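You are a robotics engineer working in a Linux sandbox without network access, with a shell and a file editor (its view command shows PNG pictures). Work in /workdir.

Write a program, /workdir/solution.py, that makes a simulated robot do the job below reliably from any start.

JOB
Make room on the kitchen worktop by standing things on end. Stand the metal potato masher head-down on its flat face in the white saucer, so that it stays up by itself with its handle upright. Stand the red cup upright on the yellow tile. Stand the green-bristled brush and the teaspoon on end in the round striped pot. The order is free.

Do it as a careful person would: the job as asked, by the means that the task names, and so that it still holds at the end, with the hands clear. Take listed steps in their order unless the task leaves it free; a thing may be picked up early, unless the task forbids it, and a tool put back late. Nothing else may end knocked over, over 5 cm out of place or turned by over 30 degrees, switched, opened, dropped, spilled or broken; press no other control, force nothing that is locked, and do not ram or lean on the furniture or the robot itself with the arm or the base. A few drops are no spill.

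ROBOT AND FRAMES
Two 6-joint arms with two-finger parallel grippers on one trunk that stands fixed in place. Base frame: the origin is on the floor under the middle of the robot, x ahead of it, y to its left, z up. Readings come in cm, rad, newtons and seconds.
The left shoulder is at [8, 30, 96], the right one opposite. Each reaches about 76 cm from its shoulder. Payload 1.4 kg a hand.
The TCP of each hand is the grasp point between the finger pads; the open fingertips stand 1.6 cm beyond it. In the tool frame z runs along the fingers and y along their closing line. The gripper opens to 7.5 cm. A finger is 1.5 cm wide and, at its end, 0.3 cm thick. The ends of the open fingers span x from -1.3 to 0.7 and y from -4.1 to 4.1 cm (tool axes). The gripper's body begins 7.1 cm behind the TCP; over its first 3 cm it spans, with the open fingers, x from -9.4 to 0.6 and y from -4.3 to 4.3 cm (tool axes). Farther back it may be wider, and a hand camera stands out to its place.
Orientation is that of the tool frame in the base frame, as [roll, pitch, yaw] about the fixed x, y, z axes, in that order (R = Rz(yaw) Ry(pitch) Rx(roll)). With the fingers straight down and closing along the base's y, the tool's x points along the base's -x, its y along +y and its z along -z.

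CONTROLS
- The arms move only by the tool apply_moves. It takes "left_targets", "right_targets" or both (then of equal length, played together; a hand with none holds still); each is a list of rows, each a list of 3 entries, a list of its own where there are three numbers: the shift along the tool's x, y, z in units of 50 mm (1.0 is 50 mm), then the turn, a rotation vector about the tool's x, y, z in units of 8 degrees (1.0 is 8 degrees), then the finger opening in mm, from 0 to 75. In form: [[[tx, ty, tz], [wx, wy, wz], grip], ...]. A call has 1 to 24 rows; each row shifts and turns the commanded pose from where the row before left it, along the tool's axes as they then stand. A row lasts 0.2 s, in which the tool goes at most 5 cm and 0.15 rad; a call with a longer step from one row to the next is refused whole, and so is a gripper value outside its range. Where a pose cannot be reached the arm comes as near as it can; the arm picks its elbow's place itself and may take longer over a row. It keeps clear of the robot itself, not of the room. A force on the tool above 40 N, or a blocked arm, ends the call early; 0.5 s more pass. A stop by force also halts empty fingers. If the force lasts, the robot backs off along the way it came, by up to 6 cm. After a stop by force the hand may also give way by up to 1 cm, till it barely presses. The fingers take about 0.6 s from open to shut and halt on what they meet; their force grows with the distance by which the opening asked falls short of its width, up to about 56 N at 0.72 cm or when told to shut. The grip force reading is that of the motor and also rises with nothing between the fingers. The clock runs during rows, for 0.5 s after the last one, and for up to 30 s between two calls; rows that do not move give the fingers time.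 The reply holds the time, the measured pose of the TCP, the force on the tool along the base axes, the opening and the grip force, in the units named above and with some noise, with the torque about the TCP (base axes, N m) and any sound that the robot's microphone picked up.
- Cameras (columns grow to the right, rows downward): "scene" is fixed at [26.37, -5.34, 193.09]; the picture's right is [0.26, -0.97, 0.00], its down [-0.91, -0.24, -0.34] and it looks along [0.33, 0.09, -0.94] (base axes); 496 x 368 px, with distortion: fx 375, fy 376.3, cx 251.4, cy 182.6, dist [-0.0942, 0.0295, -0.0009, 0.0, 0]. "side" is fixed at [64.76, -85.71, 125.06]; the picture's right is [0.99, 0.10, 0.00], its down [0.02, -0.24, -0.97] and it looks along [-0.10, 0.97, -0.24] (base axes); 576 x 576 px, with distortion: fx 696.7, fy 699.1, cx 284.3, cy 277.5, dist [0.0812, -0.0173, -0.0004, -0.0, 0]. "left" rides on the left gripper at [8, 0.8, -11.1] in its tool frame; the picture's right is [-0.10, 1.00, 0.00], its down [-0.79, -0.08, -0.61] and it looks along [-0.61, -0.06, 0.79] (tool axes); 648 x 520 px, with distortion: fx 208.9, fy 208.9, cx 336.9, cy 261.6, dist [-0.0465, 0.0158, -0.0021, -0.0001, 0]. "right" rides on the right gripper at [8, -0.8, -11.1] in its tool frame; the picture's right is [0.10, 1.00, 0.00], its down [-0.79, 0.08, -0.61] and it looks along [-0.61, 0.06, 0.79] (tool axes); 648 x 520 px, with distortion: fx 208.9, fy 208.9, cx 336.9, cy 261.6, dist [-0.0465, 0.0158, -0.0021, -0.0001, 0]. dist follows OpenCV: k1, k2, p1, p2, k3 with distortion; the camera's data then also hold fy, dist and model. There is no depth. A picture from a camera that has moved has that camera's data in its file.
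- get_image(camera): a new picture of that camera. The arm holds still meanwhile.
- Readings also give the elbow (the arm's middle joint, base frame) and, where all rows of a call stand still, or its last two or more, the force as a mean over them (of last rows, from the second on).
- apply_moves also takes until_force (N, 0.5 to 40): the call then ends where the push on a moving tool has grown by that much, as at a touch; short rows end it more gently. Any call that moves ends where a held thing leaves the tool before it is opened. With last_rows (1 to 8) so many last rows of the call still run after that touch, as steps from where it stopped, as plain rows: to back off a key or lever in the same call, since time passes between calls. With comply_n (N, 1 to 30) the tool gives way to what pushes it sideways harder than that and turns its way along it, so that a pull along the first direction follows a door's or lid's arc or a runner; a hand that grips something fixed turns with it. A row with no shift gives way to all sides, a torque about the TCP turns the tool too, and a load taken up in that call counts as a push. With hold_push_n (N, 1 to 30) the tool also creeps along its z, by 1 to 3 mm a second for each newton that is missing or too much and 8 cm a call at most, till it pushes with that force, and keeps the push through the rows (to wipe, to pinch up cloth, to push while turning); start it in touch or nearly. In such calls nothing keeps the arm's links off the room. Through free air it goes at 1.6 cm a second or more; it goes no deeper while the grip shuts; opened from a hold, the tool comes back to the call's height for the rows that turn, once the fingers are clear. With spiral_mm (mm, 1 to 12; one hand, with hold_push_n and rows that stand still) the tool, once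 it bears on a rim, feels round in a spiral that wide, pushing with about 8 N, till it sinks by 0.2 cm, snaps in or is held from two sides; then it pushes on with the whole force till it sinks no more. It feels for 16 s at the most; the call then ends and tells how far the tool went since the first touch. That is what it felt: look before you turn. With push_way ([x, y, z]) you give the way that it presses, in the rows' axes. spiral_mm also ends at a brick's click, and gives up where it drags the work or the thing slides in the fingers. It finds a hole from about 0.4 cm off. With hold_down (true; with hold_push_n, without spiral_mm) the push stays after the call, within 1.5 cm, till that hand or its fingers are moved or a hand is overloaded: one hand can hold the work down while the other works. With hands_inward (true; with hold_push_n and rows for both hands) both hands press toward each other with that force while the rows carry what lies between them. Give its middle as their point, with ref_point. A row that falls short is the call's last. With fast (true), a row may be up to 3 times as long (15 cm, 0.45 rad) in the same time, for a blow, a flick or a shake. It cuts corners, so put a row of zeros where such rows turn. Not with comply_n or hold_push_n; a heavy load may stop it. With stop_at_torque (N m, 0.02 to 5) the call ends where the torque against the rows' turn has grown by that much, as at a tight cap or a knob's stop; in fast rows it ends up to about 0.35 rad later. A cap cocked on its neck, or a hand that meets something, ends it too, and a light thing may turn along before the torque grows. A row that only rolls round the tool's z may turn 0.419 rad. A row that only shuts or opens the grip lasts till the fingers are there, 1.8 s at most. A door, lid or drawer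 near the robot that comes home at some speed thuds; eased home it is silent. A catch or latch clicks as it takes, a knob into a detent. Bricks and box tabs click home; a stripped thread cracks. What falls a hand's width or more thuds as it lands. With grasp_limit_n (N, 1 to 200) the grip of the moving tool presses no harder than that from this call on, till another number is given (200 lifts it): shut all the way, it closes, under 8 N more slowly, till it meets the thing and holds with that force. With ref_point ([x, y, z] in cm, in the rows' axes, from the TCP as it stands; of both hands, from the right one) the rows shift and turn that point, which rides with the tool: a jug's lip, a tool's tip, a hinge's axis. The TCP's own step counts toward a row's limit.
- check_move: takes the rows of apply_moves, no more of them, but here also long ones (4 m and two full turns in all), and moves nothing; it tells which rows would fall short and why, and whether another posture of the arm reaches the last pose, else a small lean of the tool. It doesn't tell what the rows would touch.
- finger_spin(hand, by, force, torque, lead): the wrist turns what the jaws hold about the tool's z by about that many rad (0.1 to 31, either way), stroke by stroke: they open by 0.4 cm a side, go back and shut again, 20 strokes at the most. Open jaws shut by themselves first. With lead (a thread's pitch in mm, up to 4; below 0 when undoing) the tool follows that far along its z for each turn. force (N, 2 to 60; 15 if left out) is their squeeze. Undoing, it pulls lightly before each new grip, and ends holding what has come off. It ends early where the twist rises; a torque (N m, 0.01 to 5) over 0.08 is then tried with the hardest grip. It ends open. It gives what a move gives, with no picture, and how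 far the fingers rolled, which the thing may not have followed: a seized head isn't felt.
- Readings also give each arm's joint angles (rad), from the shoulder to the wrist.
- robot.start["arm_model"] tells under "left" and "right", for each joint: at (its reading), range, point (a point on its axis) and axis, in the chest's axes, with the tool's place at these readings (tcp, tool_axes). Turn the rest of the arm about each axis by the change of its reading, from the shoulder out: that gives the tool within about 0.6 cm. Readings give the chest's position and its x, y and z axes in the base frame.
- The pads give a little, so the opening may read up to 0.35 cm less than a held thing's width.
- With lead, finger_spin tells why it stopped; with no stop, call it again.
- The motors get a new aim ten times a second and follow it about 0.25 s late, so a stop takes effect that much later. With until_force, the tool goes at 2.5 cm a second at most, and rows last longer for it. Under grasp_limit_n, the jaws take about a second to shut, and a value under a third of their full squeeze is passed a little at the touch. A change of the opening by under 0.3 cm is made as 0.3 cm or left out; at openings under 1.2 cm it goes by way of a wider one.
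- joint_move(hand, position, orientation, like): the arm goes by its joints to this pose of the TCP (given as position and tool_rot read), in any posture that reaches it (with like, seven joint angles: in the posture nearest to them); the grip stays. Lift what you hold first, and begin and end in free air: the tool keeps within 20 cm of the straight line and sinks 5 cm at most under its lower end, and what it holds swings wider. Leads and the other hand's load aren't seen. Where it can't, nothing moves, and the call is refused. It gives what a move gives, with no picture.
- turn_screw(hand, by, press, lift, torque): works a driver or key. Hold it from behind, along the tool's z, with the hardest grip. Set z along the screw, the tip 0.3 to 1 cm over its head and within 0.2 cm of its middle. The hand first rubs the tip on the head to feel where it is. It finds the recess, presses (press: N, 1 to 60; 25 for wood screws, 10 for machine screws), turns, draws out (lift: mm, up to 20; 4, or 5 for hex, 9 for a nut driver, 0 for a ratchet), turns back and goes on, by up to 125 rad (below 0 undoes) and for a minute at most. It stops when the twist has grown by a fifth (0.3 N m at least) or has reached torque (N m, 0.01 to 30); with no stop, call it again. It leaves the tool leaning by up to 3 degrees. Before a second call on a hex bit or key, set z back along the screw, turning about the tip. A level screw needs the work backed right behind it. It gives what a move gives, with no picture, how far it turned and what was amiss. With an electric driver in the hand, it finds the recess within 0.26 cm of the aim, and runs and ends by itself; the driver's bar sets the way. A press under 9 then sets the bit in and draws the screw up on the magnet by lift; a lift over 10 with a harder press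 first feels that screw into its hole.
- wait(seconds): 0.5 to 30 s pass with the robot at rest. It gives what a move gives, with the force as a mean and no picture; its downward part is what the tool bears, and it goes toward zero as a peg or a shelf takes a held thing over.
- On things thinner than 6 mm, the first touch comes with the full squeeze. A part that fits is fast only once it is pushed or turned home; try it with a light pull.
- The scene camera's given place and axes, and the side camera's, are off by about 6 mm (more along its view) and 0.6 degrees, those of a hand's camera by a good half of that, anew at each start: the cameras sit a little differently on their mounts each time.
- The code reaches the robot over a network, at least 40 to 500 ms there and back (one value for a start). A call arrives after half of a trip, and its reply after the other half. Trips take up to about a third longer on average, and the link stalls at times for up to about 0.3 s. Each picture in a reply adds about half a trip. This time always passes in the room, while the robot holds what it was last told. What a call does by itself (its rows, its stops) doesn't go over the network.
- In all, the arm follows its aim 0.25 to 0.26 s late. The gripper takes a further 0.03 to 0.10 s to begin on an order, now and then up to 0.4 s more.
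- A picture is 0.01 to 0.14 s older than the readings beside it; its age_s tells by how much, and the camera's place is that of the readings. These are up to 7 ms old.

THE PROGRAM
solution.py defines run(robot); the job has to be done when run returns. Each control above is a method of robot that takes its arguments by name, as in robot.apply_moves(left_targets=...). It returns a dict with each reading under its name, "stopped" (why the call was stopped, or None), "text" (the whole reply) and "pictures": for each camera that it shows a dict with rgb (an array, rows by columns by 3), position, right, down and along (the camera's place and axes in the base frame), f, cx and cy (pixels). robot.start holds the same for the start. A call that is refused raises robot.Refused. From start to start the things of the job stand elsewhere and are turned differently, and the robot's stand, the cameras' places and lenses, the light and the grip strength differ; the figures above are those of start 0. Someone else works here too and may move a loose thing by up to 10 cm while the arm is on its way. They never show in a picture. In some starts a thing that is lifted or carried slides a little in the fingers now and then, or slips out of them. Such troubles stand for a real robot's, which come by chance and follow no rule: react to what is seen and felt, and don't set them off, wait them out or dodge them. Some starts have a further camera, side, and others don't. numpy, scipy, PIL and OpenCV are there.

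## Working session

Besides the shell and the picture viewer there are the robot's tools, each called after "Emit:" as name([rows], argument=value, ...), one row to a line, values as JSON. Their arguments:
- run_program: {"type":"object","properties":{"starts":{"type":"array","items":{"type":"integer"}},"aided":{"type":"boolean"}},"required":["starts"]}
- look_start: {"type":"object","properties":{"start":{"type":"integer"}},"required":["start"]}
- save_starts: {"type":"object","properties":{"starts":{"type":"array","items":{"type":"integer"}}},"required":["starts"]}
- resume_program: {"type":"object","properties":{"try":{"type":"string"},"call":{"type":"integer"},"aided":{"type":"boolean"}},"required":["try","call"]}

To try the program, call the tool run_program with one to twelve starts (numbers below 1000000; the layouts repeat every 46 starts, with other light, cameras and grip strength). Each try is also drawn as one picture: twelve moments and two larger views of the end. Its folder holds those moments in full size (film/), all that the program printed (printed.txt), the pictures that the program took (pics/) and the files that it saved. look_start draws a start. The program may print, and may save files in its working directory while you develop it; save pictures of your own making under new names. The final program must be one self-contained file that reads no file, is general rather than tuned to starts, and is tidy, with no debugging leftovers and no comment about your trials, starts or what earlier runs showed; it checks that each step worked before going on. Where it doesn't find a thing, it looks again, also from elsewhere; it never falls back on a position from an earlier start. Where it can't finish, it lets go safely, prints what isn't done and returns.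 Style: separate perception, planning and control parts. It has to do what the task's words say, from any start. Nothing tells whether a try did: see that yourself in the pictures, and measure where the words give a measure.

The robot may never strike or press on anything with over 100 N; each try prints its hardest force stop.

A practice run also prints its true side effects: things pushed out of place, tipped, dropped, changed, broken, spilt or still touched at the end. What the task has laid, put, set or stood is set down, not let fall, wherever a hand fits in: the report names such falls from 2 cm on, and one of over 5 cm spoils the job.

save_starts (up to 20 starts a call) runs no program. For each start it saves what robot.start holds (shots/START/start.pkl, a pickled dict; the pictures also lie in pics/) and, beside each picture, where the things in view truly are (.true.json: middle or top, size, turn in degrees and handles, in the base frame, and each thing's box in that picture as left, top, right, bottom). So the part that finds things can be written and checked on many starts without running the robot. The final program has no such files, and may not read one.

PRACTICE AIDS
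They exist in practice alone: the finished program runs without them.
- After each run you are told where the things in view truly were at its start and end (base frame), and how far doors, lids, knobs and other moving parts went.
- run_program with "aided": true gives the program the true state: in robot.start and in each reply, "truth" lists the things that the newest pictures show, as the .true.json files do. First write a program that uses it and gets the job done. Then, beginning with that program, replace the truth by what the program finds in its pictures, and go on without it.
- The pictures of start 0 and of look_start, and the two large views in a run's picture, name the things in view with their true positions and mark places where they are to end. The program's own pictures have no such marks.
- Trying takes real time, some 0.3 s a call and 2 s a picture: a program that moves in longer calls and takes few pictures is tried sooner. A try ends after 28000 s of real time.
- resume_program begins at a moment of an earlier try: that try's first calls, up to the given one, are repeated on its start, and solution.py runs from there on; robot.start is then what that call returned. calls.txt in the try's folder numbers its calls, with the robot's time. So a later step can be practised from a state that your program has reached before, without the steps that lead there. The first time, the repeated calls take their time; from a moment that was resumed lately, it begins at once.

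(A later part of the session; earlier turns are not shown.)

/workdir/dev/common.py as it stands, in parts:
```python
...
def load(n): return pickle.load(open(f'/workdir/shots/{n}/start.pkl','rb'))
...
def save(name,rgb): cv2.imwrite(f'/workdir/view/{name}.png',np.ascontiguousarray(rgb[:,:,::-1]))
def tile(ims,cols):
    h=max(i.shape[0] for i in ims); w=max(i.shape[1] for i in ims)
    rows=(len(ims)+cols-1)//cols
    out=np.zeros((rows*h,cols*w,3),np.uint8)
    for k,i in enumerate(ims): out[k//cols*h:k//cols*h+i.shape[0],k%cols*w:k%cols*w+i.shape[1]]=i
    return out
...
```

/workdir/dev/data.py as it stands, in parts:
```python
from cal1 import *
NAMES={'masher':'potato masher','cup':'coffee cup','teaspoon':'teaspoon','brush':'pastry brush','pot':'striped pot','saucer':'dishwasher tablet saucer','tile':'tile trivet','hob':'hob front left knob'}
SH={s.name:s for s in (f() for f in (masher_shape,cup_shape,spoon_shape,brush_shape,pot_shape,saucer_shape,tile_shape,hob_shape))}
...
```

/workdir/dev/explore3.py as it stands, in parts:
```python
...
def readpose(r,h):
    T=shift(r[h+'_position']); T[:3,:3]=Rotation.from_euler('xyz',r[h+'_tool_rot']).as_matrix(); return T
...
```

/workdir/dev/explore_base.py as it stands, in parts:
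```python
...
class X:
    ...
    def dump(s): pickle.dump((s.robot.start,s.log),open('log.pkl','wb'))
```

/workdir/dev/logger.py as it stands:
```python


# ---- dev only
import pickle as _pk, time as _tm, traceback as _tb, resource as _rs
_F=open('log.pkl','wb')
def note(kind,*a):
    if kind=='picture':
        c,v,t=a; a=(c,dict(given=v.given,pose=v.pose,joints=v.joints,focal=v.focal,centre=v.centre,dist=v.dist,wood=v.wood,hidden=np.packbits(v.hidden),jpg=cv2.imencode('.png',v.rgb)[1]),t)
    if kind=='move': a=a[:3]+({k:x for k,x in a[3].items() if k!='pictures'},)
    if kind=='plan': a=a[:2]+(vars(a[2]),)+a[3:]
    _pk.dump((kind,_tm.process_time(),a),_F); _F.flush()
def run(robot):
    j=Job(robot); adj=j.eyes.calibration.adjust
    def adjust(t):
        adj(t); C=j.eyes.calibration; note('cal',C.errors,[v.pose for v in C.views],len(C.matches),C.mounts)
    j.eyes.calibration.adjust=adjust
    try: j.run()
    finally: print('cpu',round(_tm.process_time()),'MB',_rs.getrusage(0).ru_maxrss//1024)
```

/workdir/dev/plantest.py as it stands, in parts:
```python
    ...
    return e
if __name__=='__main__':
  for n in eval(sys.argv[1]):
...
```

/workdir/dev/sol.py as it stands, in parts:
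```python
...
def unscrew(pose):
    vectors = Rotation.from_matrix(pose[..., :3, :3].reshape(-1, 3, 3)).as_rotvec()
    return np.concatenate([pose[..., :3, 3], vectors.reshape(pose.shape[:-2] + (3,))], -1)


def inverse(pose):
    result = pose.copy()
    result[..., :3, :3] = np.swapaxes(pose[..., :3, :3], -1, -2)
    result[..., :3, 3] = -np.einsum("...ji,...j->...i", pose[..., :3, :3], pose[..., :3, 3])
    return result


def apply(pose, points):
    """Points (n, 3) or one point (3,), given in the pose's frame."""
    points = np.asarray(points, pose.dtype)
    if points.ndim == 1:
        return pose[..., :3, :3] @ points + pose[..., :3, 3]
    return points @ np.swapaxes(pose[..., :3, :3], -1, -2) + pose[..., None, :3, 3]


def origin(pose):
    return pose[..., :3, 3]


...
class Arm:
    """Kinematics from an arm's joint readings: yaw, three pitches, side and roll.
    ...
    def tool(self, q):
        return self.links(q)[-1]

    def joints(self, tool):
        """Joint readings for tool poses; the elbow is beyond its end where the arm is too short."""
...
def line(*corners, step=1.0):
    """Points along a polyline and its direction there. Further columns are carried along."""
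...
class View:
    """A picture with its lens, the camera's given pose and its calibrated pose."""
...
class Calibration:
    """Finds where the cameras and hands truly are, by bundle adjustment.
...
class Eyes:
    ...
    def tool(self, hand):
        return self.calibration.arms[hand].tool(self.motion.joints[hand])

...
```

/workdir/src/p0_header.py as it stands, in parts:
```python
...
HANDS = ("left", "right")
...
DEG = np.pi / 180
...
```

```bash
cd /workdir/dev && cat > lg.py <<'E'
from data import *
def events(run):
    f=open(glob.glob(f'/workdir/runs/{run}*/log.pkl')[0] if not os.path.exists(f'/workdir/runs/{run}/log.pkl') else f'/workdir/runs/{run}/log.pkl','rb')
    while True:
        try: yield pickle.load(f)
        except EOFError: return
def mkview(c,d):
    v=View.__new__(View); v.camera=c; v.rgb=cv2.imdecode(d['jpg'],1); v.hidden=np.unpackbits(d['hidden'])[:v.rgb.size//3].reshape(v.rgb.shape[:2])>0
    for k in('given','pose','joints','focal','centre','dist','wood'): setattr(v,k,d[k])
    v.maps={}; v.slack=np.zeros(6); v.features=[]; return v
MID={'cup':np.array([1.95,0,3]),'masher':np.array([0,0,13.5]),'teaspoon':np.array([0,0,.7]),'brush':np.array([0,0,.6]),'pot':np.array([0,0,5.9]),'saucer':np.array([0,0,.8]),'tile':np.array([0,0,.6]),'hob':np.array([0,0,2])}
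f1=lambda v,p=1:' '.join(f'{x:.{p}f}' for x in np.ravel(v))
def timeline(run,what='mpsfg',t0=0,t1=1e9):
    T={}; t=0; call=0; npic=-1; last={}; A={h:Arm(h) for h in HANDS}; arms=dict(A)
    for kind,cpu,a in events(run):
        o=None
        def err(name,P):
            if NAMES[name] not in T: return '?'
            e=T[NAMES[name]]; return f1(apply(P,MID[name])-e['centre'])+(f" y{(np.arctan2(P[1,0],P[0,0])/DEG-e['yaw']+180)%360-180:.0f}" if name not in('pot','saucer','hob') else '')
        if kind=='move':
            h,aim,g,r=a; t=r['time']; call+=1; P=readpose(r,h); last[h]=P; tw=unscrew(inverse(P)@aim); Q=arms[h].tool(A[h].joints(P))
            if 'm' in what: o=f"#{call} {h[0]} {f1(origin(Q))} lag {f1(origin(aim)-origin(P))} {f1(tw[3:]/DEG)} g{g:.0f}/{r[h+'_grip_width']} F{f1(r[h+'_force'],0)} {r['stopped'] or ''}"
        elif kind=='cal': arms={h:Arm(h,a[0][Calibration.SPAN[h]][:12]) for h in HANDS}
        elif kind=='picture':
            npic+=1; call+=1; ch=''
            for e in a[2] or []:
                if e['name'] in NAMES.values() and 'centre' in e:
                    if e['name'] in T and np.abs(np.subtract(T[e['name']]['centre'],e['centre'])).max()>.25: ch+=f" {e['name'][-6:]}->{f1(e['centre'])} y{e['yaw']:.0f}"
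                    T[e['name']]=e
            if 'p' in what or ch and 'c' in what: o=f"pic{npic} {a[0]}{ch}"
        elif kind in('search','follow'):
            if kind[0] in what: o=f"{kind} {a[0]} err {err(a[0],a[1])} q {f1(a[2:5],2)}"
        elif kind=='grasp':
            if 'g' in what: o=f"grasp {a[0]} err {err(a[0],a[1])} q {f1(a[2:5],2)} d {f1(a[5][:3])} {f1(a[5][3:]/DEG,0)} tilt {np.arccos(abs(a[1][2,2 if a[0] in ('cup','masher') else 0]))/DEG:.0f}"
        elif kind=='plan': H=a[2]; o=f"PLAN {a[0]} {a[1]} cost {H['cost']:.1f} {'berth' if a[3] else 'layby'} tcp {f1(origin(H['tools']))} z {f1(H['tools'][:3,2],2)}"
        elif kind=='gripped': o=f"GRIPPED {a[0]} w{a[2]} err {err(a[0],a[3]@a[4])}"
        elif kind=='release': o=f"RELEASE {a[0]} at {f1(origin(a[1]))}"
        elif kind=='fingers': o=f"fingers {a[0]} {f1(origin(a[1]),2)} q {f1(a[2:],2)}" if 's' in what else None
        else: o=f"{kind.upper()} {a}"
        if o and t0<=t<=t1: print(f'{t:.0f} {o}')
if __name__=='__main__': timeline(sys.argv[1],sys.argv[2],*map(float,sys.argv[3:]))
E
export OMP_NUM_THREADS=1 OPENBLAS_NUM_THREADS=1; python3 lg.py 008_start12 msgc 0 260 | tail -n +22 | cut -c1-130 | head -120
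```

```text
89 #35 r 40.8 -30.8 114.4 lag 0.1 -0.0 0.1 0.2 0.1 -0.3 g75/7.5 F-3 1 -3 
93 #36 r 30.0 -47.1 112.8 lag 0.0 0.1 0.2 0.0 0.3 -0.5 g75/7.5 F0 2 -2 
93 fingers left 0.15 -0.08 -0.06 q 1.00 0.48 1.00
93 fingers right 0.03 -0.15 -0.34 q 1.00 0.53 1.00
93 search hob err 0.2 -0.1 0.0 q 3.17 0.44 1.00
93 search pot err 0.2 0.2 0.0 q 2.45 0.44 0.88
93 search saucer err -0.1 0.1 0.0 q 5.00 0.39 0.94
93 search tile err 0.0 0.3 0.0 y-179 q 4.36 0.47 0.92
93 search masher err 0.0 0.2 0.0 y0 q 3.73 0.35 0.71
93 search cup err 0.2 0.2 0.0 y1 q 4.03 0.36 0.91
93 search brush err 0.4 0.3 0.0 y-1 q 4.62 0.32 0.97
93 search teaspoon err 44.7 0.8 0.0 y36 q 5.00 0.26 0.66
93 PLAN masher left cost 1.0 berth tcp 0.0 0.0 18.5 z 0.94 -0.30 -0.17
127 #37 l 49.8 31.2 112.1 lag 0.3 -0.2 -0.1 0.0 -0.1 0.0 g75/7.5 F2 0 2 
132 #38 l 50.5 -0.3 111.4 lag 0.0 -0.2 -0.7 0.2 0.2 -0.2 g75/7.5 F-1 1 1 
132 search teaspoon err 46.2 -7.1 0.0 y-179 q 4.80 0.27 0.58
145 #41 l 50.5 -0.3 111.1 lag 0.0 -0.1 -0.4 0.1 0.4 0.1 g40/4.0 F-0 2 0 
146 #42 l 51.5 -0.7 110.1 lag 0.4 -0.2 0.2 0.3 -0.3 -0.2 g40/4.0 F-4 2 -1 
148 #43 l 53.4 -1.5 110.7 lag 0.2 -0.0 -0.3 0.2 0.2 0.2 g40/4.0 F-5 3 -2 
149 #44 l 54.7 -1.7 109.8 lag 0.3 -0.1 -0.1 0.3 0.1 0.3 g40/4.0 F-4 3 -2 
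150 #45 l 54.7 -1.8 110.2 lag 0.2 -0.1 -0.3 0.1 0.5 0.3 g40/4.0 F-4 4 -1 
151 #46 l 54.7 -1.8 110.0 lag 0.2 -0.1 -0.4 0.1 0.4 0.3 g40/4.0 F-4 3 -2 
151 search teaspoon err 45.7 -9.2 0.0 y-178 q 4.62 0.24 0.57
158 #48 l 56.3 -2.5 109.5 lag 0.3 0.0 -0.3 0.1 0.2 0.1 g40/4.0 F-4 3 -1 
159 #49 l 57.0 -2.5 109.5 lag 0.3 0.0 -0.4 0.4 0.4 0.2 g40/4.0 F-8 7 -2 
162 #50 l 57.1 -2.5 109.5 lag 0.2 -0.0 -0.4 -0.1 0.5 0.3 g0/0.43 F-3 3 -0 
162 GRIPPED masher w0.43 err 0.0 0.3 -0.0 y-18
163 #51 l 56.9 -2.3 109.8 lag 0.3 -0.2 0.8 0.1 -1.4 -0.4 g0/0.43 F-2 2 -3 
163 SETBACK ('something is in the way of the left hand',)
166 #52 l 57.1 -2.4 110.5 lag 0.2 -0.1 0.2 -0.0 -0.4 -0.2 g40/4.05 F-2 2 -2 
167 #53 l 55.6 -2.0 110.5 lag -0.3 0.1 0.6 -0.1 -0.9 -0.5 g40/4.05 F6 -5 2 
169 #54 l 53.4 -1.1 111.4 lag -0.3 0.1 0.4 -0.1 -0.8 -0.4 g40/4.05 F7 -4 2 
170 #55 l 51.4 -0.5 111.5 lag -0.3 0.1 0.4 -0.1 -0.7 -0.4 g40/4.05 F4 -3 2 
175 #56 l 50.4 31.1 112.1 lag -0.3 0.1 0.5 0.2 -0.3 -0.1 g40/4.05 F2 -1 -1 
179 #57 l 30.4 46.8 112.6 lag -0.1 -0.0 0.2 0.1 -0.2 -0.0 g40/4.05 F-0 -1 -2 
179 pic16 scene masher->56.4 -2.2 104.5 y-19
179 search masher err 0.0 0.4 0.0 y176 q 1.00 0.35 0.73
179 search teaspoon err 46.3 -7.7 0.0 y-175 q 4.50 0.27 0.64
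179 PLAN masher left cost 0.1 berth tcp 0.0 0.0 15.5 z -0.97 0.00 -0.26
192 #59 l 30.3 46.8 112.7 lag -0.1 -0.0 0.0 0.1 -0.3 -0.0 g75/7.5 F-0 0 -3 
196 #60 l 49.0 31.1 110.9 lag 0.3 -0.0 -0.0 0.0 -0.5 0.0 g75/7.5 F-1 1 -1 
201 #61 l 50.2 1.0 108.9 lag 0.0 -0.2 -0.6 0.2 0.2 0.1 g75/7.5 F-1 1 1 
201 search teaspoon err 46.6 -7.6 0.0 y-176 q 4.60 0.26 0.73
214 #64 l 50.2 0.9 108.9 lag -0.0 -0.1 -0.6 0.1 0.4 0.2 g40/4.0 F-0 1 3 
215 #65 l 51.3 0.3 107.5 lag 0.3 -0.1 0.2 0.4 -0.4 -0.0 g40/4.0 F-4 2 -1 
217 #66 l 53.0 -0.4 108.2 lag 0.2 -0.1 -0.3 0.3 0.1 0.4 g40/4.0 F-5 2 -2 
218 #67 l 54.2 -1.1 107.0 lag 0.3 0.1 -0.2 0.1 0.0 0.2 g40/4.0 F-3 3 -2 
219 #68 l 54.4 -0.8 107.2 lag 0.2 -0.0 -0.2 0.0 0.1 0.2 g40/4.0 F-6 4 -3 
223 #70 l 55.1 -1.3 106.7 lag 0.3 0.0 -0.0 -0.3 0.1 -0.0 g40/4.0 F-5 3 -2 
224 #71 l 56.1 -1.8 107.0 lag 0.3 0.1 -0.4 -0.3 0.5 -0.1 g40/4.0 F-7 5 -4 
225 #72 l 56.6 -1.8 106.3 lag 0.3 0.0 -0.1 -0.3 0.4 -0.2 g40/4.0 F-6 3 -2 
226 #73 l 56.8 -1.9 106.7 lag 0.2 0.1 -0.3 -0.2 0.5 -0.2 g40/4.0 F-6 5 -3 
226 #74 l 56.7 -2.0 106.7 lag 0.1 0.1 -0.5 -0.2 0.6 -0.3 g40/4.0 F-1 1 -0 
227 #75 l 56.7 -1.9 106.5 lag 0.0 0.1 -0.5 -0.2 0.7 -0.4 g40/4.0 F-3 2 1 
230 #76 l 56.7 -1.8 106.3 lag 0.0 0.0 -0.3 -0.1 0.4 0.2 g0/0.43 F-2 1 0 
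230 GRIPPED masher w0.43 err 0.3 0.4 -0.0 y177
231 #77 l 56.5 -1.7 106.4 lag 0.2 -0.1 1.0 0.1 -1.3 -0.3 g0/0.43 F-3 3 -3 
231 SETBACK ('something is in the way of the left hand',)
233 #78 l 56.7 -1.8 107.0 lag 0.1 -0.0 0.5 -0.0 -0.5 -0.1 g40/4.05 F-0 1 -0 
235 #79 l 55.2 -1.1 107.4 lag -0.3 -0.0 0.6 -0.1 -0.7 -0.2 g40/4.05 F6 -5 2 
236 #80 l 53.1 -0.4 108.1 lag -0.3 0.0 0.5 -0.1 -0.8 -0.5 g40/4.05 F5 -2 2 
238 #81 l 51.3 0.3 108.7 lag -0.2 0.1 0.4 -0.0 -0.5 -0.7 g40/4.05 F7 -4 2 
242 #82 l 49.7 31.2 110.8 lag -0.1 0.0 0.6 0.1 -0.3 -0.1 g40/4.05 F1 0 -2 
246 #83 l 30.4 46.9 112.6 lag -0.1 -0.1 0.1 0.1 -0.2 0.2 g40/4.05 F1 0 0 
246 pic20 scene masher->55.9 -1.6 104.5 y-21
246 search masher err 0.0 0.2 0.0 y-1 q 1.00 0.35 0.76
246 PLAN masher left cost 0.1 berth tcp 0.0 0.0 15.5 z 0.97 0.00 -0.26
254 #85 l 30.3 46.8 112.6 lag -0.0 -0.1 0.1 0.1 -0.3 0.2 g75/7.5 F-0 0 -2 
258 #86 l 48.8 31.2 111.1 lag 0.2 -0.1 -0.3 0.1 0.1 0.0 g75/7.5 F3 0 4 
```

```bash
cd /workdir && ls -l --time-style=full-iso solution.py src/p9_job.py | cut -c30-; for r in runs/008*; do echo $r $(ls $r/pics | grep -c png); ls -l --time-style=full-iso $r | cut -c23-62,80- | tail -n +2; done; ls -l --time-style=full-iso runs/008_start12/pics | grep png | awk 'NR%8==1{print $7,$9}'; free -m; nproc; df -h /workdir | tail -1
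```

```text
5 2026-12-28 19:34:07.347446717 +0000 solution.py
1 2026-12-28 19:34:07.271446717 +0000 src/p9_job.py
runs/008_start12 152
nt    10294 1970-01-01 00:00:00.00000000
nt     4096 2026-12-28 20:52:09.93944671
nt  1666860 1970-01-01 00:00:00.00000000
nt 49736582 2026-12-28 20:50:38.78744671
nt    12288 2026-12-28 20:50:31.36331928
nt      773 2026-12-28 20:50:39.00744671xt
nt    91335 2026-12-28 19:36:15.38996756py
runs/008_start18 231
nt    18124 1970-01-01 00:00:00.00000000
nt     4096 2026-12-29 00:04:46.99544671
nt  1506774 1970-01-01 00:00:00.00000000
nt 90076757 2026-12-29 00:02:45.08744671
nt    20480 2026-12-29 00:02:21.99269528
nt     1019 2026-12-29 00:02:45.29944671xt
nt    91335 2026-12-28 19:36:15.03013156py
runs/008_start3 246
nt    14984 1970-01-01 00:00:00.00000000
nt     4096 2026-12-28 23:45:16.56344671
nt  1528754 1970-01-01 00:00:00.00000000
nt 82136004 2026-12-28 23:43:02.77944671
nt    20480 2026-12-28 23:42:44.12107667
nt      735 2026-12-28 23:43:02.98344671xt
nt    91335 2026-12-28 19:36:14.39074431py
runs/008_start5 190
nt    13422 1970-01-01 00:00:00.00000000
nt     4096 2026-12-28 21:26:35.85544671
nt  1633544 1970-01-01 00:00:00.00000000
nt 61363494 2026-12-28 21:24:59.57144671
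nt    20480 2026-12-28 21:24:51.73584448
nt      698 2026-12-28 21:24:59.77544671xt
nt    91335 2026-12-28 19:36:14.72545177py
00:00:00.000000000 000_left.png
00:00:00.000000000 012_left.png
00:00:00.000000000 031_left.png
00:00:00.000000000 048_right.png
00:00:00.000000000 074_left.png
00:00:00.000000000 125_left.png
00:00:00.000000000 157_scene.png
00:00:00.000000000 184_right.png
00:00:00.000000000 211_right.png
00:00:00.000000000 240_scene.png
00:00:00.000000000 261_scene.png
00:00:00.000000000 289_right.png
00:00:00.000000000 314_left.png
00:00:00.000000000 337_left.png
00:00:00.000000000 360_right.png
00:00:00.000000000 380_scene.png
00:00:00.000000000 396_left.png
00:00:00.000000000 425_scene.png
00:00:00.000000000 448_scene.png
               total        used        free      shared  buff/cache   available
Mem:            3984         352        3545          13         309        3631
Swap:              0           0           0
2
/dev/vda        252G  4.1G   78G   5% /
```

```bash
cd /workdir
cd dev && export OMP_NUM_THREADS=1 OPENBLAS_NUM_THREADS=1 && cat > hy.py <<'E'
from lg import *
D={}
for run in sys.argv[1:]:
    A={h:Arm(h) for h in HANDS}; prev={}; rows={h:[] for h in HANDS}
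    for kind,cpu,a in events(run):
        if kind=='move':
            h,aim,g,r=a; c=A[h].joints(aim); m=A[h].joints(readpose(r,h))
            rows[h].append(np.r_[c,m,r['time'],g,r[h+'_grip_width'],bool(r['stopped']),m])
        if kind=='picture' and a[0] in HANDS and rows[a[0]]: rows[a[0]][-1][16:]=a[1]['joints']
    for h in HANDS: D[run,h]=np.array(rows[h])
pickle.dump(D,open('hy.pkl','wb'))
E
python3 hy.py 008_start3 008_start5 008_start12 008_start18; python3 -c "import matplotlib; print(matplotlib.__version__)"; cat > t.py <<'E'
from data import *
D=pickle.load(open('hy.pkl','rb'))
ims=[]
for (run,h),R in D.items():
    if h!='left': continue
    for j in range(6):
        im=np.full((200,260,3),255,np.uint8); cv2.line(im,(0,100),(260,100),(200,200,200)); cv2.line(im,(130,0),(130,200),(200,200,200))
        for y in(-20,-10,10,20): cv2.line(im,(0,100-3*y),(260,100-3*y),(230,230,230))
        dm=np.diff(R[:,6+j])*1000; lag=(R[1:,j]-R[1:,6+j])*1000
        for x,y,g in zip(dm,lag,R[1:,13]): cv2.circle(im,(int(130+20*np.arcsinh(x/4)),int(100-3*y)),1,(255,0,0) if g<1 else (0,0,0),-1)
        cv2.putText(im,f'{run[4:]} j{j}',(2,12),0,.4,(0,0,255)); ims.append(im)
save('z',tile(ims,6))
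E
python3 t.py
```

```text
Traceback (most recent call last):
  File "<string>", line 1, in <module>
    import matplotlib; print(matplotlib.__version__)
    ^^^^^^^^^^^^^^^^^
ModuleNotFoundError: No module named 'matplotlib'
```

View /workdir/view/z.png

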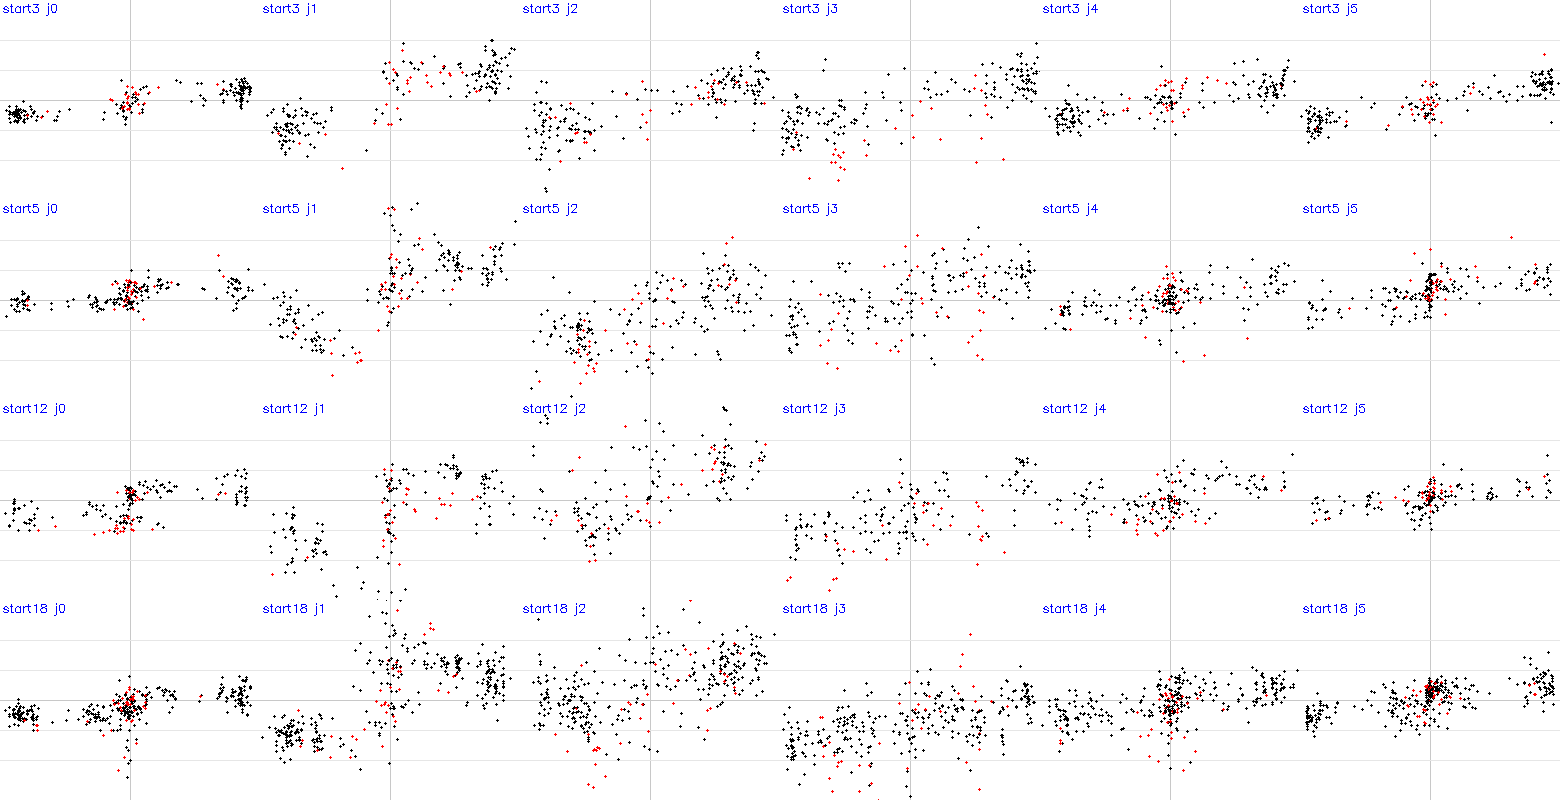

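```bash
cd /workdir/dev && export OMP_NUM_THREADS=1 OPENBLAS_NUM_THREADS=1 && cat > t.py <<'E'
from data import *
np.set_printoptions(precision=1,suppress=True,linewidth=160)
D=pickle.load(open('hy.pkl','rb'))
for (run,h),R in D.items():
    c,m,late=R[:,:6],R[:,6:12],R[:,16:]
    pic=np.abs(late-m).max(1)>0
    dm=np.diff(m,axis=0)*1000; lag=(c-m)[1:]*1000; dc=np.diff(c,axis=0)*1000
    free=(R[1:,13]>10)&(m[1:,2]>.6); big=np.abs(dc).max(1)>250
    out=[]
    for j in range(6):
        o=[]
        for sel in (big,~big):
            s=free&sel&(np.abs(dm[:,j])>8)
            if s.sum()<8: o+=[np.nan]*3; continue
            A=np.c_[np.sign(dm[s,j]),np.ones(s.sum())]; k=np.linalg.lstsq(A,lag[s,j],rcond=None)[0]
            o+=[k[0],k[1],1.48*np.median(np.abs(lag[s,j]-A@k))]
        out.append(o)
    out=np.array(out)
    print(run[4:],h[0],'big h',out[:,0],'o',out[:,1],'sd',out[:,2],'\n    small h',out[:,3],'sd',out[:,5],'creep',np.percentile(np.abs(late-m)[pic]*1000,80,axis=0))
E
python3 t.py; python3 - <<'E'
import pickle,numpy as np
np.set_printoptions(precision=0,suppress=True,linewidth=160)
R=pickle.load(open('hy.pkl','rb'))['008_start12','left']
for i in range(14,34): print(round(R[i,12]),R[i,13],'dc',(R[i,:6]-R[i-1,:6])*1000,'dm',(R[i,6:12]-R[i-1,6:12])*1000,'lag',(R[i,:6]-R[i,6:12])*1000)
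E
```

```text
start3 l big h [3.8 8.7 7.  7.1 4.7 5.8] o [-1.   0.1 -2.1 -0.8 -0.6 -1.3] sd [2.1 4.8 5.1 5.3 3.5 3.3] 
    small h [ nan 12.1  7.   6.3  nan  nan] sd [nan 2.3 4.6 4.9 nan nan] creep [1.7 4.6 6.5 6.3 2.2 1.8]
start3 r big h [3.  8.6 6.7 7.1 5.7 6.1] o [ 3.9 -1.  -6.5 -6.9  3.9  2.2] sd [ 2.2  5.7  5.1 15.7  5.5  3.4] 
    small h [ 3.8 11.2  8.3  4.6  7.6  5.4] sd [1.5 4.  4.6 5.  3.9 3.2] creep [2.5 3.2 3.9 3.9 2.8 2.7]
start5 l big h [2.2 8.1 5.9 7.5 3.8 4.3] o [ 1.2  2.8 -4.   0.2  0.7  2.1] sd [2.6 5.2 5.8 5.2 3.  3.6] 
    small h [ 3.3 13.3  6.8  4.8  4.3  4.1] sd [1.6 3.2 6.8 5.9 6.5 4.6] creep [2.5 4.  7.3 4.6 3.5 2.3]
start5 r big h [3.9 8.7 5.1 6.5 5.6 4.9] o [ 1.8  0.1 -0.4 -1.5 -1.2 -0.2] sd [3.1 4.1 5.7 4.9 3.6 2.4] 
    small h [3.8 9.5 5.5 5.9 5.6 4.5] sd [2.4 4.7 6.9 5.6 1.7 4.4] creep [1.8 3.  5.1 3.3 1.9 1.9]
start12 l big h [4.1 7.  4.  8.  3.4 2.8] o [-0.8 -5.3  5.7 -2.5  1.8  0.9] sd [4.1 7.2 8.1 5.4 3.1 3.5] 
    small h [ 3.  13.8 11.4  5.6  5.   nan] sd [2.2 2.4 6.2 6.4 2.3 nan] creep [1.6 4.4 3.2 4.  1.7 1.7]
start12 r big h [2.8 7.7 5.8 7.4 6.2 5.8] o [ 1.7  3.6 -8.3  4.6  0.4  1. ] sd [3.2 4.  6.1 4.7 5.5 3.6] 
    small h [ 3.6 11.7  8.1  5.   7.1  4.2] sd [2.2 2.9 4.7 6.3 4.7 7.3] creep [1.7 2.3 3.9 2.1 1.8 4.4]
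start18 l big h [3.1 9.  5.5 5.3 4.2 4.1] o [-1.7 -2.1  6.7 -8.2 -0.9  0.2] sd [2.3 4.  5.9 6.  4.  3.8] 
    small h [ 3.8 11.5  7.   2.   3.7  3.9] sd [1.5 3.  5.  6.1 4.2 3.2] creep [ 1.8  5.8 10.3  7.1  2.7  2.3]
start18 r big h [3.3 7.9 7.5 8.  7.7 5.2] o [  1.9  -6.5  -3.6 -15.6  -0.3   1.2] sd [ 1.9  4.6  6.  10.8  8.3  3.3] 
    small h [ 3.5 12.2 10.   7.5  2.8  5.2] sd [2.5 8.1 5.4 5.4 1.5 2.8] creep [0.9 2.3 3.4 2.9 1.4 2. ]
145 40.0 dc [0. 0. 0. 0. 0. 0.] dm [  0.   0.  14. -19.   2.  -2.] lag [-1.  7.  2. -0.  0. -3.]
146 40.0 dc [ 15.  54. -51.  -1.  16.   2.] dm [  9.  47. -31.   1.   6.  -0.] lag [  5.  14. -18.  -3.  10.  -1.]
148 40.0 dc [ 20.  61. -75.  -0.  25.   4.] dm [ 20.  67. -89.  -1.  27.   1.] lag [ 4.  9. -4. -2.  8.  3.]
149 40.0 dc [ 12.  50. -45.   6.  12.   5.] dm [ 14.  48. -37.   2.  12.   2.] lag [  3.  11. -12.   3.   8.   5.]
150 40.0 dc [-1.  2. -8.  4. -0.  3.] dm [-1.  1. -9. -2.  3.  7.] lag [  2.  12. -11.   9.   5.   1.]
151 40.0 dc [-1.  1.  1.  6. -3. -4.] dm [ 0.  3. -6. 14. -2. -7.] lag [ 1. 10. -5.  1.  3.  3.]
158 40.0 dc [ 13.  66. -73.   2.   5.   3.] dm [ 10.  67. -74.   4.   2.   5.] lag [ 5.  9. -4. -1.  7.  1.]
159 40.0 dc [  8.  23. -31.   6.   9.   0.] dm [  7.  22. -29.   2.   3.   1.] lag [ 6.  9. -6.  4. 13.  1.]
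162 0.0 dc [0. 0. 0. 0. 0. 0.] dm [ 4. -1.  2. -2. 11. -2.] lag [ 2. 10. -8.  6.  2.  2.]
163 0.0 dc [  0.  -4. -55.  58.   0.   0.] dm [  2.   0. -42.  76.   1.  -0.] lag [  1.   7. -20. -12.   1.   2.]
166 40.0 dc [0. 0. 0. 0. 0. 0.] dm [  0.   0. -11.  -7.   1.   3.] lag [  1.   6. -10.  -5.  -0.  -1.]
167 40.0 dc [-16. -74.  89. -13. -15.  -3.] dm [-13. -51.  64.  -2. -10.  -2.] lag [ -2. -17.  16. -16.  -5.  -3.]
169 40.0 dc [-20. -96. 106. -18. -22.  -5.] dm [-18. -96. 103. -18. -20.  -6.] lag [ -5. -17.  18. -17.  -7.  -2.]
170 40.0 dc [-21. -70.  76.  -2. -20.  -3.] dm [-21. -72.  82.  -7. -20.  -2.] lag [ -5. -14.  12. -11.  -8.  -3.]
175 40.0 dc [ 674. -258.  -21.  596.  223.   48.] dm [ 664. -263.    0.  572.  208.   44.] lag [ 4. -9. -9. 13.  7.  1.]
179 40.0 dc [ 674. -258.  -21.  596.  223.   48.] dm [ 675. -262.  -28.  606.  226.   46.] lag [ 3. -5. -2.  3.  3.  2.]
192 75.0 dc [0. 0. 0. 0. 0. 0.] dm [ 1.  1. -7.  8.  0.  0.] lag [ 2. -6.  5. -5.  3.  1.]
196 75.0 dc [-648.  239.   77. -591. -150.  -45.] dm [-644.  229.   78. -579. -146.  -45.] lag [ -1.   4.   4. -17.  -1.   1.]
201 75.0 dc [-648.  239.   77. -591. -150.  -45.] dm [-647.  234.   71. -593. -152.  -44.] lag [ -3.   9.  10. -15.   1.  -0.]
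214 40.0 dc [0. 0. 0. 0. 0. 0.] dm [-1.  2.  2. -8. -0. -0.] lag [-1.  7.  8. -7.  1.  0.]
```

```bash
cd /workdir/dev && export OMP_NUM_THREADS=1 OPENBLAS_NUM_THREADS=1 && cat > t.py <<'E'
from data import *
np.set_printoptions(precision=0,suppress=True,linewidth=170,formatter={'float':lambda x:f'{x:4.0f}'})
D=pickle.load(open('hy.pkl','rb'))
for key in (('008_start18','left'),('008_start5','left')):
  R=D[key]; print(key); n=0
  c,m,late=R[:,:6],R[:,6:12],R[:,16:]
  for i in range(1,len(R)-1):
    if np.abs(c[i+1]-c[i]).max()<1e-6 and np.abs(c[i]-c[i-1]).max()>.003 and R[i+1,13]>10 and R[i,13]>10:
        n+=1
        if n<15: print(f'{R[i+1,12]-R[i,12]:4.0f}s dc',(c[i]-c[i-1])*1000,'lag',(c[i]-m[i])*1000,'pic',(c[i]-late[i])*1000,'end',(c[i]-m[i+1])*1000)
st,log,moves=pickle.load(open('../runs/007_start0/log.pkl','rb')); A=Arm('right')
for tag,h,q0,q,r in moves[2:9]+moves[17:24]: print(tag.ljust(6),r['time'],'dc',(q-q0)*1000,'lag',(q-A.joints(readpose(r,h)))*1000)
E
python3 t.py
```

```text
('008_start18', 'left')
   9s dc [-575  286   66 -720 -113    6] lag [  -2   10   12  -13   -1    4] pic [  -1   10   13  -14    1    2] end [  -3   10    9  -13   -3    4]
  12s dc [ 607 -314   37  645  210   -6] lag [   4  -10    7    4    7    6] pic [   4  -10    7    4    7    6] end [   7   -4    5    5   10    6]
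  12s dc [-524  282   84 -647   12    7] lag [  -1   11   11  -17    3    3] pic [  -1   11   12  -18    3    0] end [  -2   11    5   -6   -1    2]
  14s dc [ 523 -295  -44  609  -20   -9] lag [   1   -9   -2    5    2    0] pic [   1   -9   -2    5    2    0] end [   2   -8    1   -1    5    1]
  12s dc [-517  276  147 -746   28    7] lag [  -5   13   11  -20   -3    3] pic [  -5   13   12  -20   -2    1] end [  -5   12    7   -8   -4    3]
  12s dc [ 506 -288 -107  708  -57   -9] lag [  -1  -11   -0    3   -5   -2] pic [  -1  -11   -0    3   -5   -2] end [   2   -9    4   -3   -2   -1]
  13s dc [-503  270  153 -747   62   10] lag [  -4   12    7   -9    0    6] pic [  -3   11    7   -8    1    4] end [  -3   11    5  -10   -2    5]
  11s dc [ 500 -279 -116  715  -74  -12] lag [   3  -12   -0    3   -1    1] pic [   3  -12   -0    3   -1    1] end [   2  -13    6   -6   -0    1]
  12s dc [-490  266  158 -747   95   13] lag [  -6    5   16  -15   -3    8] pic [  -5    5   18  -18   -1    6] end [  -2    6   14  -17    4    6]
  11s dc [ 490 -278 -116  712  -99  -15] lag [   8   -8   -4    5   -0    5] pic [   8   -8   -4    5   -0    5] end [   8   -9   -1    2    2    3]
  10s dc [-494  250  178 -751   75   11] lag [  -3    9   11  -14    1    6] pic [  -2    8   12  -15    4    4] end [  -2    8   10  -14   -2    4]
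  30s dc [ 390 -216   55  419 -338  -10] lag [  -0  -13   20   -3   -8    2] pic [  -0  -13   20   -3   -8    2] end [  -1  -11   16   -4   -0   -1]
  17s dc [-520  317  -23   62  210 -929] lag [  -5    9    5  -11    9   -5] pic [  -4   10    1   -8    8   -8] end [  -4    8    7  -11    7   -6]
  34s dc [ 550 -574  172  837 -836  784] lag [  -1  -14   18   -7   -0    3] pic [  -1  -14   18   -7   -0    3] end [  -3  -12   17   -7   -2    2]
('008_start5', 'left')
   8s dc [-593  263   66 -687 -145   -8] lag [  -4   10   10  -11   -2    4] pic [  -1   13    9  -14    1    3] end [  -1   10    9  -12    1    4]
   7s dc [ 408 -784  527  188 -432 -173] lag [  -3   -8    4    3   -4   -6] pic [  -3   -8    4    3   -4   -6] end [  -3   -8    5    2   -4   -6]
   8s dc [-558  271   40 -583  -64  -10] lag [  -2    9    9  -15    2    0] pic [   1   12    5  -12    7   -0] end [  -1    9    3   -3    1    0]
   7s dc [ 564 -284   36  524   83   20] lag [   0   -2   -0   11   -3   -1] pic [   0   -2   -0   11   -3   -1] end [  -1   -3   -1    5   -2    2]
   9s dc [-566  269   42 -581  -84  -16] lag [   0    6   11  -13   -2    2] pic [   3    8    7   -7    3    2] end [   2    5    7   -6    1    3]
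  20s dc [ 468 -661  233  550  232    5] lag [   5    1   -4   10    5    4] pic [   5    1   -4   10    5    4] end [   3    3   -9   10    5    4]
  10s dc [-745  338 -144   85  -57  375] lag [   0    9   -5    5   -2    9] pic [   2   13  -11    6   -0   12] end [   2    4   -3    0   -1    8]
   4s dc [   7   22   27  -41    0    4] lag [  10   10    5    0    0   11] pic [  12   14   -3    2    2   14] end [  10    9    4   -0    0   12]
   6s dc [ 748 -327  173 -119   59 -373] lag [   3   -3    1   -8    1   -3] pic [   3   -3    1   -8    1   -3] end [   4   -1   -0   -6    3    3]
   6s dc [-409  391   38 -831  -86    4] lag [  -2   18    1  -16   -1    4] pic [   2   18   -0  -14    2    2] end [   0   13    0   -5   -1    4]
   7s dc [ 410 -401    6  792   94   -4] lag [  -1   -1   -8    3   -3    2] pic [  -1   -1   -8    3   -3    2] end [  -0    0   -9    5   -0    3]
   7s dc [-426  385   47 -835 -133    4] lag [  -0   14    5  -17    1    5] pic [   2   15    3  -14    4    3] end [   0   12   -1   -2    0    5]
  21s dc [ 393 -212 -134  790 -311  835] lag [   4    3  -17   13   -4    6] pic [   4    3  -17   13   -4    6] end [   3    3  -14    7   -4    4]
  13s dc [-496 1008 -662  274  320 -1645] lag [  -1   19  -14    9    6   -2] pic [  -3   16   -8    7    6   -4] end [  -1    7   -8    3    3   -2]
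a      9.7 dc [ -23  765 -362 -928  -36   46] lag [  -2   10   -7   -7   -2    1]
afix   10.6 dc [  -2   10   -7   -7   -2    1] lag [  -2   10   -7   -7   -4    1]
afix   11.5 dc [  -0    0    0   -0   -2   -0] lag [  -2    9   -2  -11   -4    1]
afix   12.3 dc [   0   -1    5   -4    0    0] lag [  -2   10   -1   -8   -6    1]
afix   13.2 dc [   0    0    1    2   -2    1] lag [  -2   10   -0   -6   -6    2]
afix   14.1 dc [  -0    0    1    2   -0    1] lag [  -2   10    4   -2   -6    2]
agoal  15.7 dc [   0    0    0    0    0    0] lag [  -0   -1    3    4   -2    0]
bfix   35.5 dc [  -4   10    5   -2   -8    4] lag [  -3   11    8   -3   -5    6]
bfix   36.4 dc [   1    1    2   -2    3    2] lag [  -2   10    8   -2   -2    8]
bfix   37.2 dc [   1   -0    1    1    3    2] lag [  -1   10    7   -1    1    6]
bfix   38.0 dc [   1   -1   -1    1    2   -2] lag [  -1    9    6    1    2    1]
bfix   38.9 dc [   0   -1   -2    2    2   -5] lag [   1    8    5   -0    0   -2]
bgoal  40.5 dc [   0    0    0    0    0    0] lag [   1   -1   -1   -1   -3   -2]
grip   42.6 dc [  -0    0   -0    0   -0    0] lag [  -1    8    4    0   -1   -2]
```

```bash
cd /workdir/dev && export OMP_NUM_THREADS=1 OPENBLAS_NUM_THREADS=1 && cat > t.py <<'E'
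from lg import *
np.set_printoptions(precision=1,suppress=True,linewidth=170,formatter={'float':lambda x:f'{x:6.1f}'})
for h in HANDS:
    M=np.array([unscrew(inverse(readpose(load(n),h))@View(h,load(n)['pictures'][h]).given) for n in range(0,60,2)])
    print(h,'mount sd (mm,mrad)',M.std(0)*[10,10,10,1000,1000,1000],M.mean(0).round(4).tolist())
A=Arm('right'); n=0
for kind,cpu,a in events('008_start12'):
    if kind=='move' and 120<a[3]['time']<260:
        n+=1
        if n%4==1: r=a[3]; q=A.joints(readpose(r,'right')); q0=q if n==1 else q0; print(r['time'],r['right_position'],r['right_tool_rot'],(q-q0)*1000,r['right_joint angles'])
prev=None;n=0
for kind,cpu,a in events('008_start12'):
    if kind=='move': r=a[3]
    if kind=='picture' and a[0]=='left':
        n+=1
        if n<14: print((unscrew(inverse(readpose(r,'left'))@a[1]['given'])-[8.04,0.79,-11.09,-0.4965,-0.5473,1.6014])*[10,10,10,1000,1000,1000])
E
python3 t.py; cat ../runs/008_start12/calls.txt | sed -n 5,20p | tr '\n' ';'; cat ../runs/008_start12/pics/012_left.json
```

```text
left mount sd (mm,mrad) [   0.7    0.6    0.2    1.2    1.2    1.2] [8.0433, 0.7874, -11.0716, -0.4967, -0.5472, 1.6018]
right mount sd (mm,mrad) [   0.5    0.3    0.3    1.2    1.0    1.0] [8.0429, -0.7808, -11.1161, -0.5337, -0.4841, 1.4154]
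127.3 [29.9, -47.08, 112.9] [3.136, 0.789, 2.522] [   0.0    0.0    0.0    0.0    0.0    0.0] [-0.625, -0.339, 0.0, 1.651, 1.038, 1.56, -0.005]
147.7 [29.91, -47.11, 112.95] [3.137, 0.79, 2.524] [  -0.9    0.9   -2.2    0.3   -1.1   -2.1] [-0.627, -0.337, 0.0, 1.649, 1.038, 1.56, -0.005]
158.4 [29.91, -47.14, 112.95] [3.137, 0.79, 2.524] [  -2.1    1.5   -2.5    0.1   -1.9   -2.9] [-0.627, -0.337, 0.0, 1.648, 1.04, 1.56, -0.005]
165.7 [29.92, -47.14, 112.96] [3.137, 0.79, 2.524] [  -1.8    1.9   -3.2    0.4   -1.7   -2.7] [-0.627, -0.337, 0.0, 1.648, 1.04, 1.56, -0.005]
174.6 [29.92, -47.15, 112.97] [3.137, 0.79, 2.524] [  -2.2    2.3   -3.9    0.7   -2.0   -3.0] [-0.627, -0.337, 0.0, 1.648, 1.04, 1.56, -0.005]
200.7 [29.93, -47.15, 112.98] [3.138, 0.79, 2.524] [  -1.1    2.7   -4.7    0.9   -0.2   -2.2] [-0.627, -0.335, 0.0, 1.646, 1.04, 1.56, -0.007]
218.1 [29.93, -47.16, 112.98] [3.138, 0.79, 2.526] [  -2.4    3.0   -4.8    0.9   -2.5   -4.5] [-0.627, -0.335, 0.0, 1.646, 1.04, 1.56, -0.007]
224.8 [29.93, -47.15, 112.98] [3.138, 0.79, 2.526] [  -2.0    2.8   -4.7    0.9   -2.2   -4.2] [-0.627, -0.335, 0.0, 1.646, 1.04, 1.56, -0.007]
229.7 [29.93, -47.15, 112.98] [3.138, 0.79, 2.526] [  -2.0    2.8   -4.7    0.9   -2.2   -4.2] [-0.627, -0.335, 0.0, 1.646, 1.04, 1.56, -0.007]
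236.4 [29.93, -47.15, 112.98] [3.138, 0.79, 2.526] [  -2.0    2.8   -4.7    0.9   -2.2   -4.2] [-0.627, -0.335, 0.0, 1.646, 1.04, 1.56, -0.007]
253.8 [29.93, -47.15, 112.97] [3.138, 0.79, 2.526] [  -2.0    2.6   -4.1    0.6   -2.2   -4.2] [-0.627, -0.335, 0.0, 1.644, 1.042, 1.559, -0.007]
[   0.7    0.6    0.0   -1.0    0.9    2.0]
[   0.6   -0.1   -0.6    2.0    0.6    3.2]
[   0.6   -0.4   -0.4    2.0    0.0    1.7]
[   1.1    0.3   -0.8   -1.5    0.4    2.0]
[  -0.2    0.3   -0.8   -1.3    1.0    1.7]
[  -0.4    0.8   -0.3   -2.4   -0.1   -0.5]
[   0.4   -0.0   -0.9    1.6    0.7    2.1]
[   0.3   -0.1   -0.7    1.8    1.3    2.0]
[   0.3   -0.1   -0.6    2.0    0.7    2.2]
[   0.2   -0.4   -0.8    0.3    2.3    3.0]
[   0.4   -0.2   -0.4   -1.6   -0.8    1.0]
[   0.5   -0.0   -0.7    1.7    2.3    1.7]
[   0.4    0.1   -0.7    1.5    0.7    1.9]
5 10.9 s get_image;6 11.6 s get_image;7 11.7 s get_image;8 17.9 s apply_moves;9 18.0 s get_image;10 18.2 s get_image;11 21.4 s apply_moves;12 23.2 s apply_moves;13 23.3 s get_image;14 23.5 s get_image;15 29.0 s apply_moves;16 32.0 s apply_moves;17 32.1 s get_image;18 32.3 s get_image;19 36.1 s apply_moves;20 36.2 s get_image;{"position": [30.13, 32.08, 113.06], "right": [0.0221, 0.5782, 0.8155], "down": [-0.3389, -0.7631, 0.5503], "along": [0.9406, -0.2886, 0.1791], "f": 208.9, "cx": 336.9, "cy": 261.6, "fy": 208.9, "dist": [-0.0465, 0.0158, -0.0021, -0.0001, 0], "model": "radial", "age_s": 0.045}
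```

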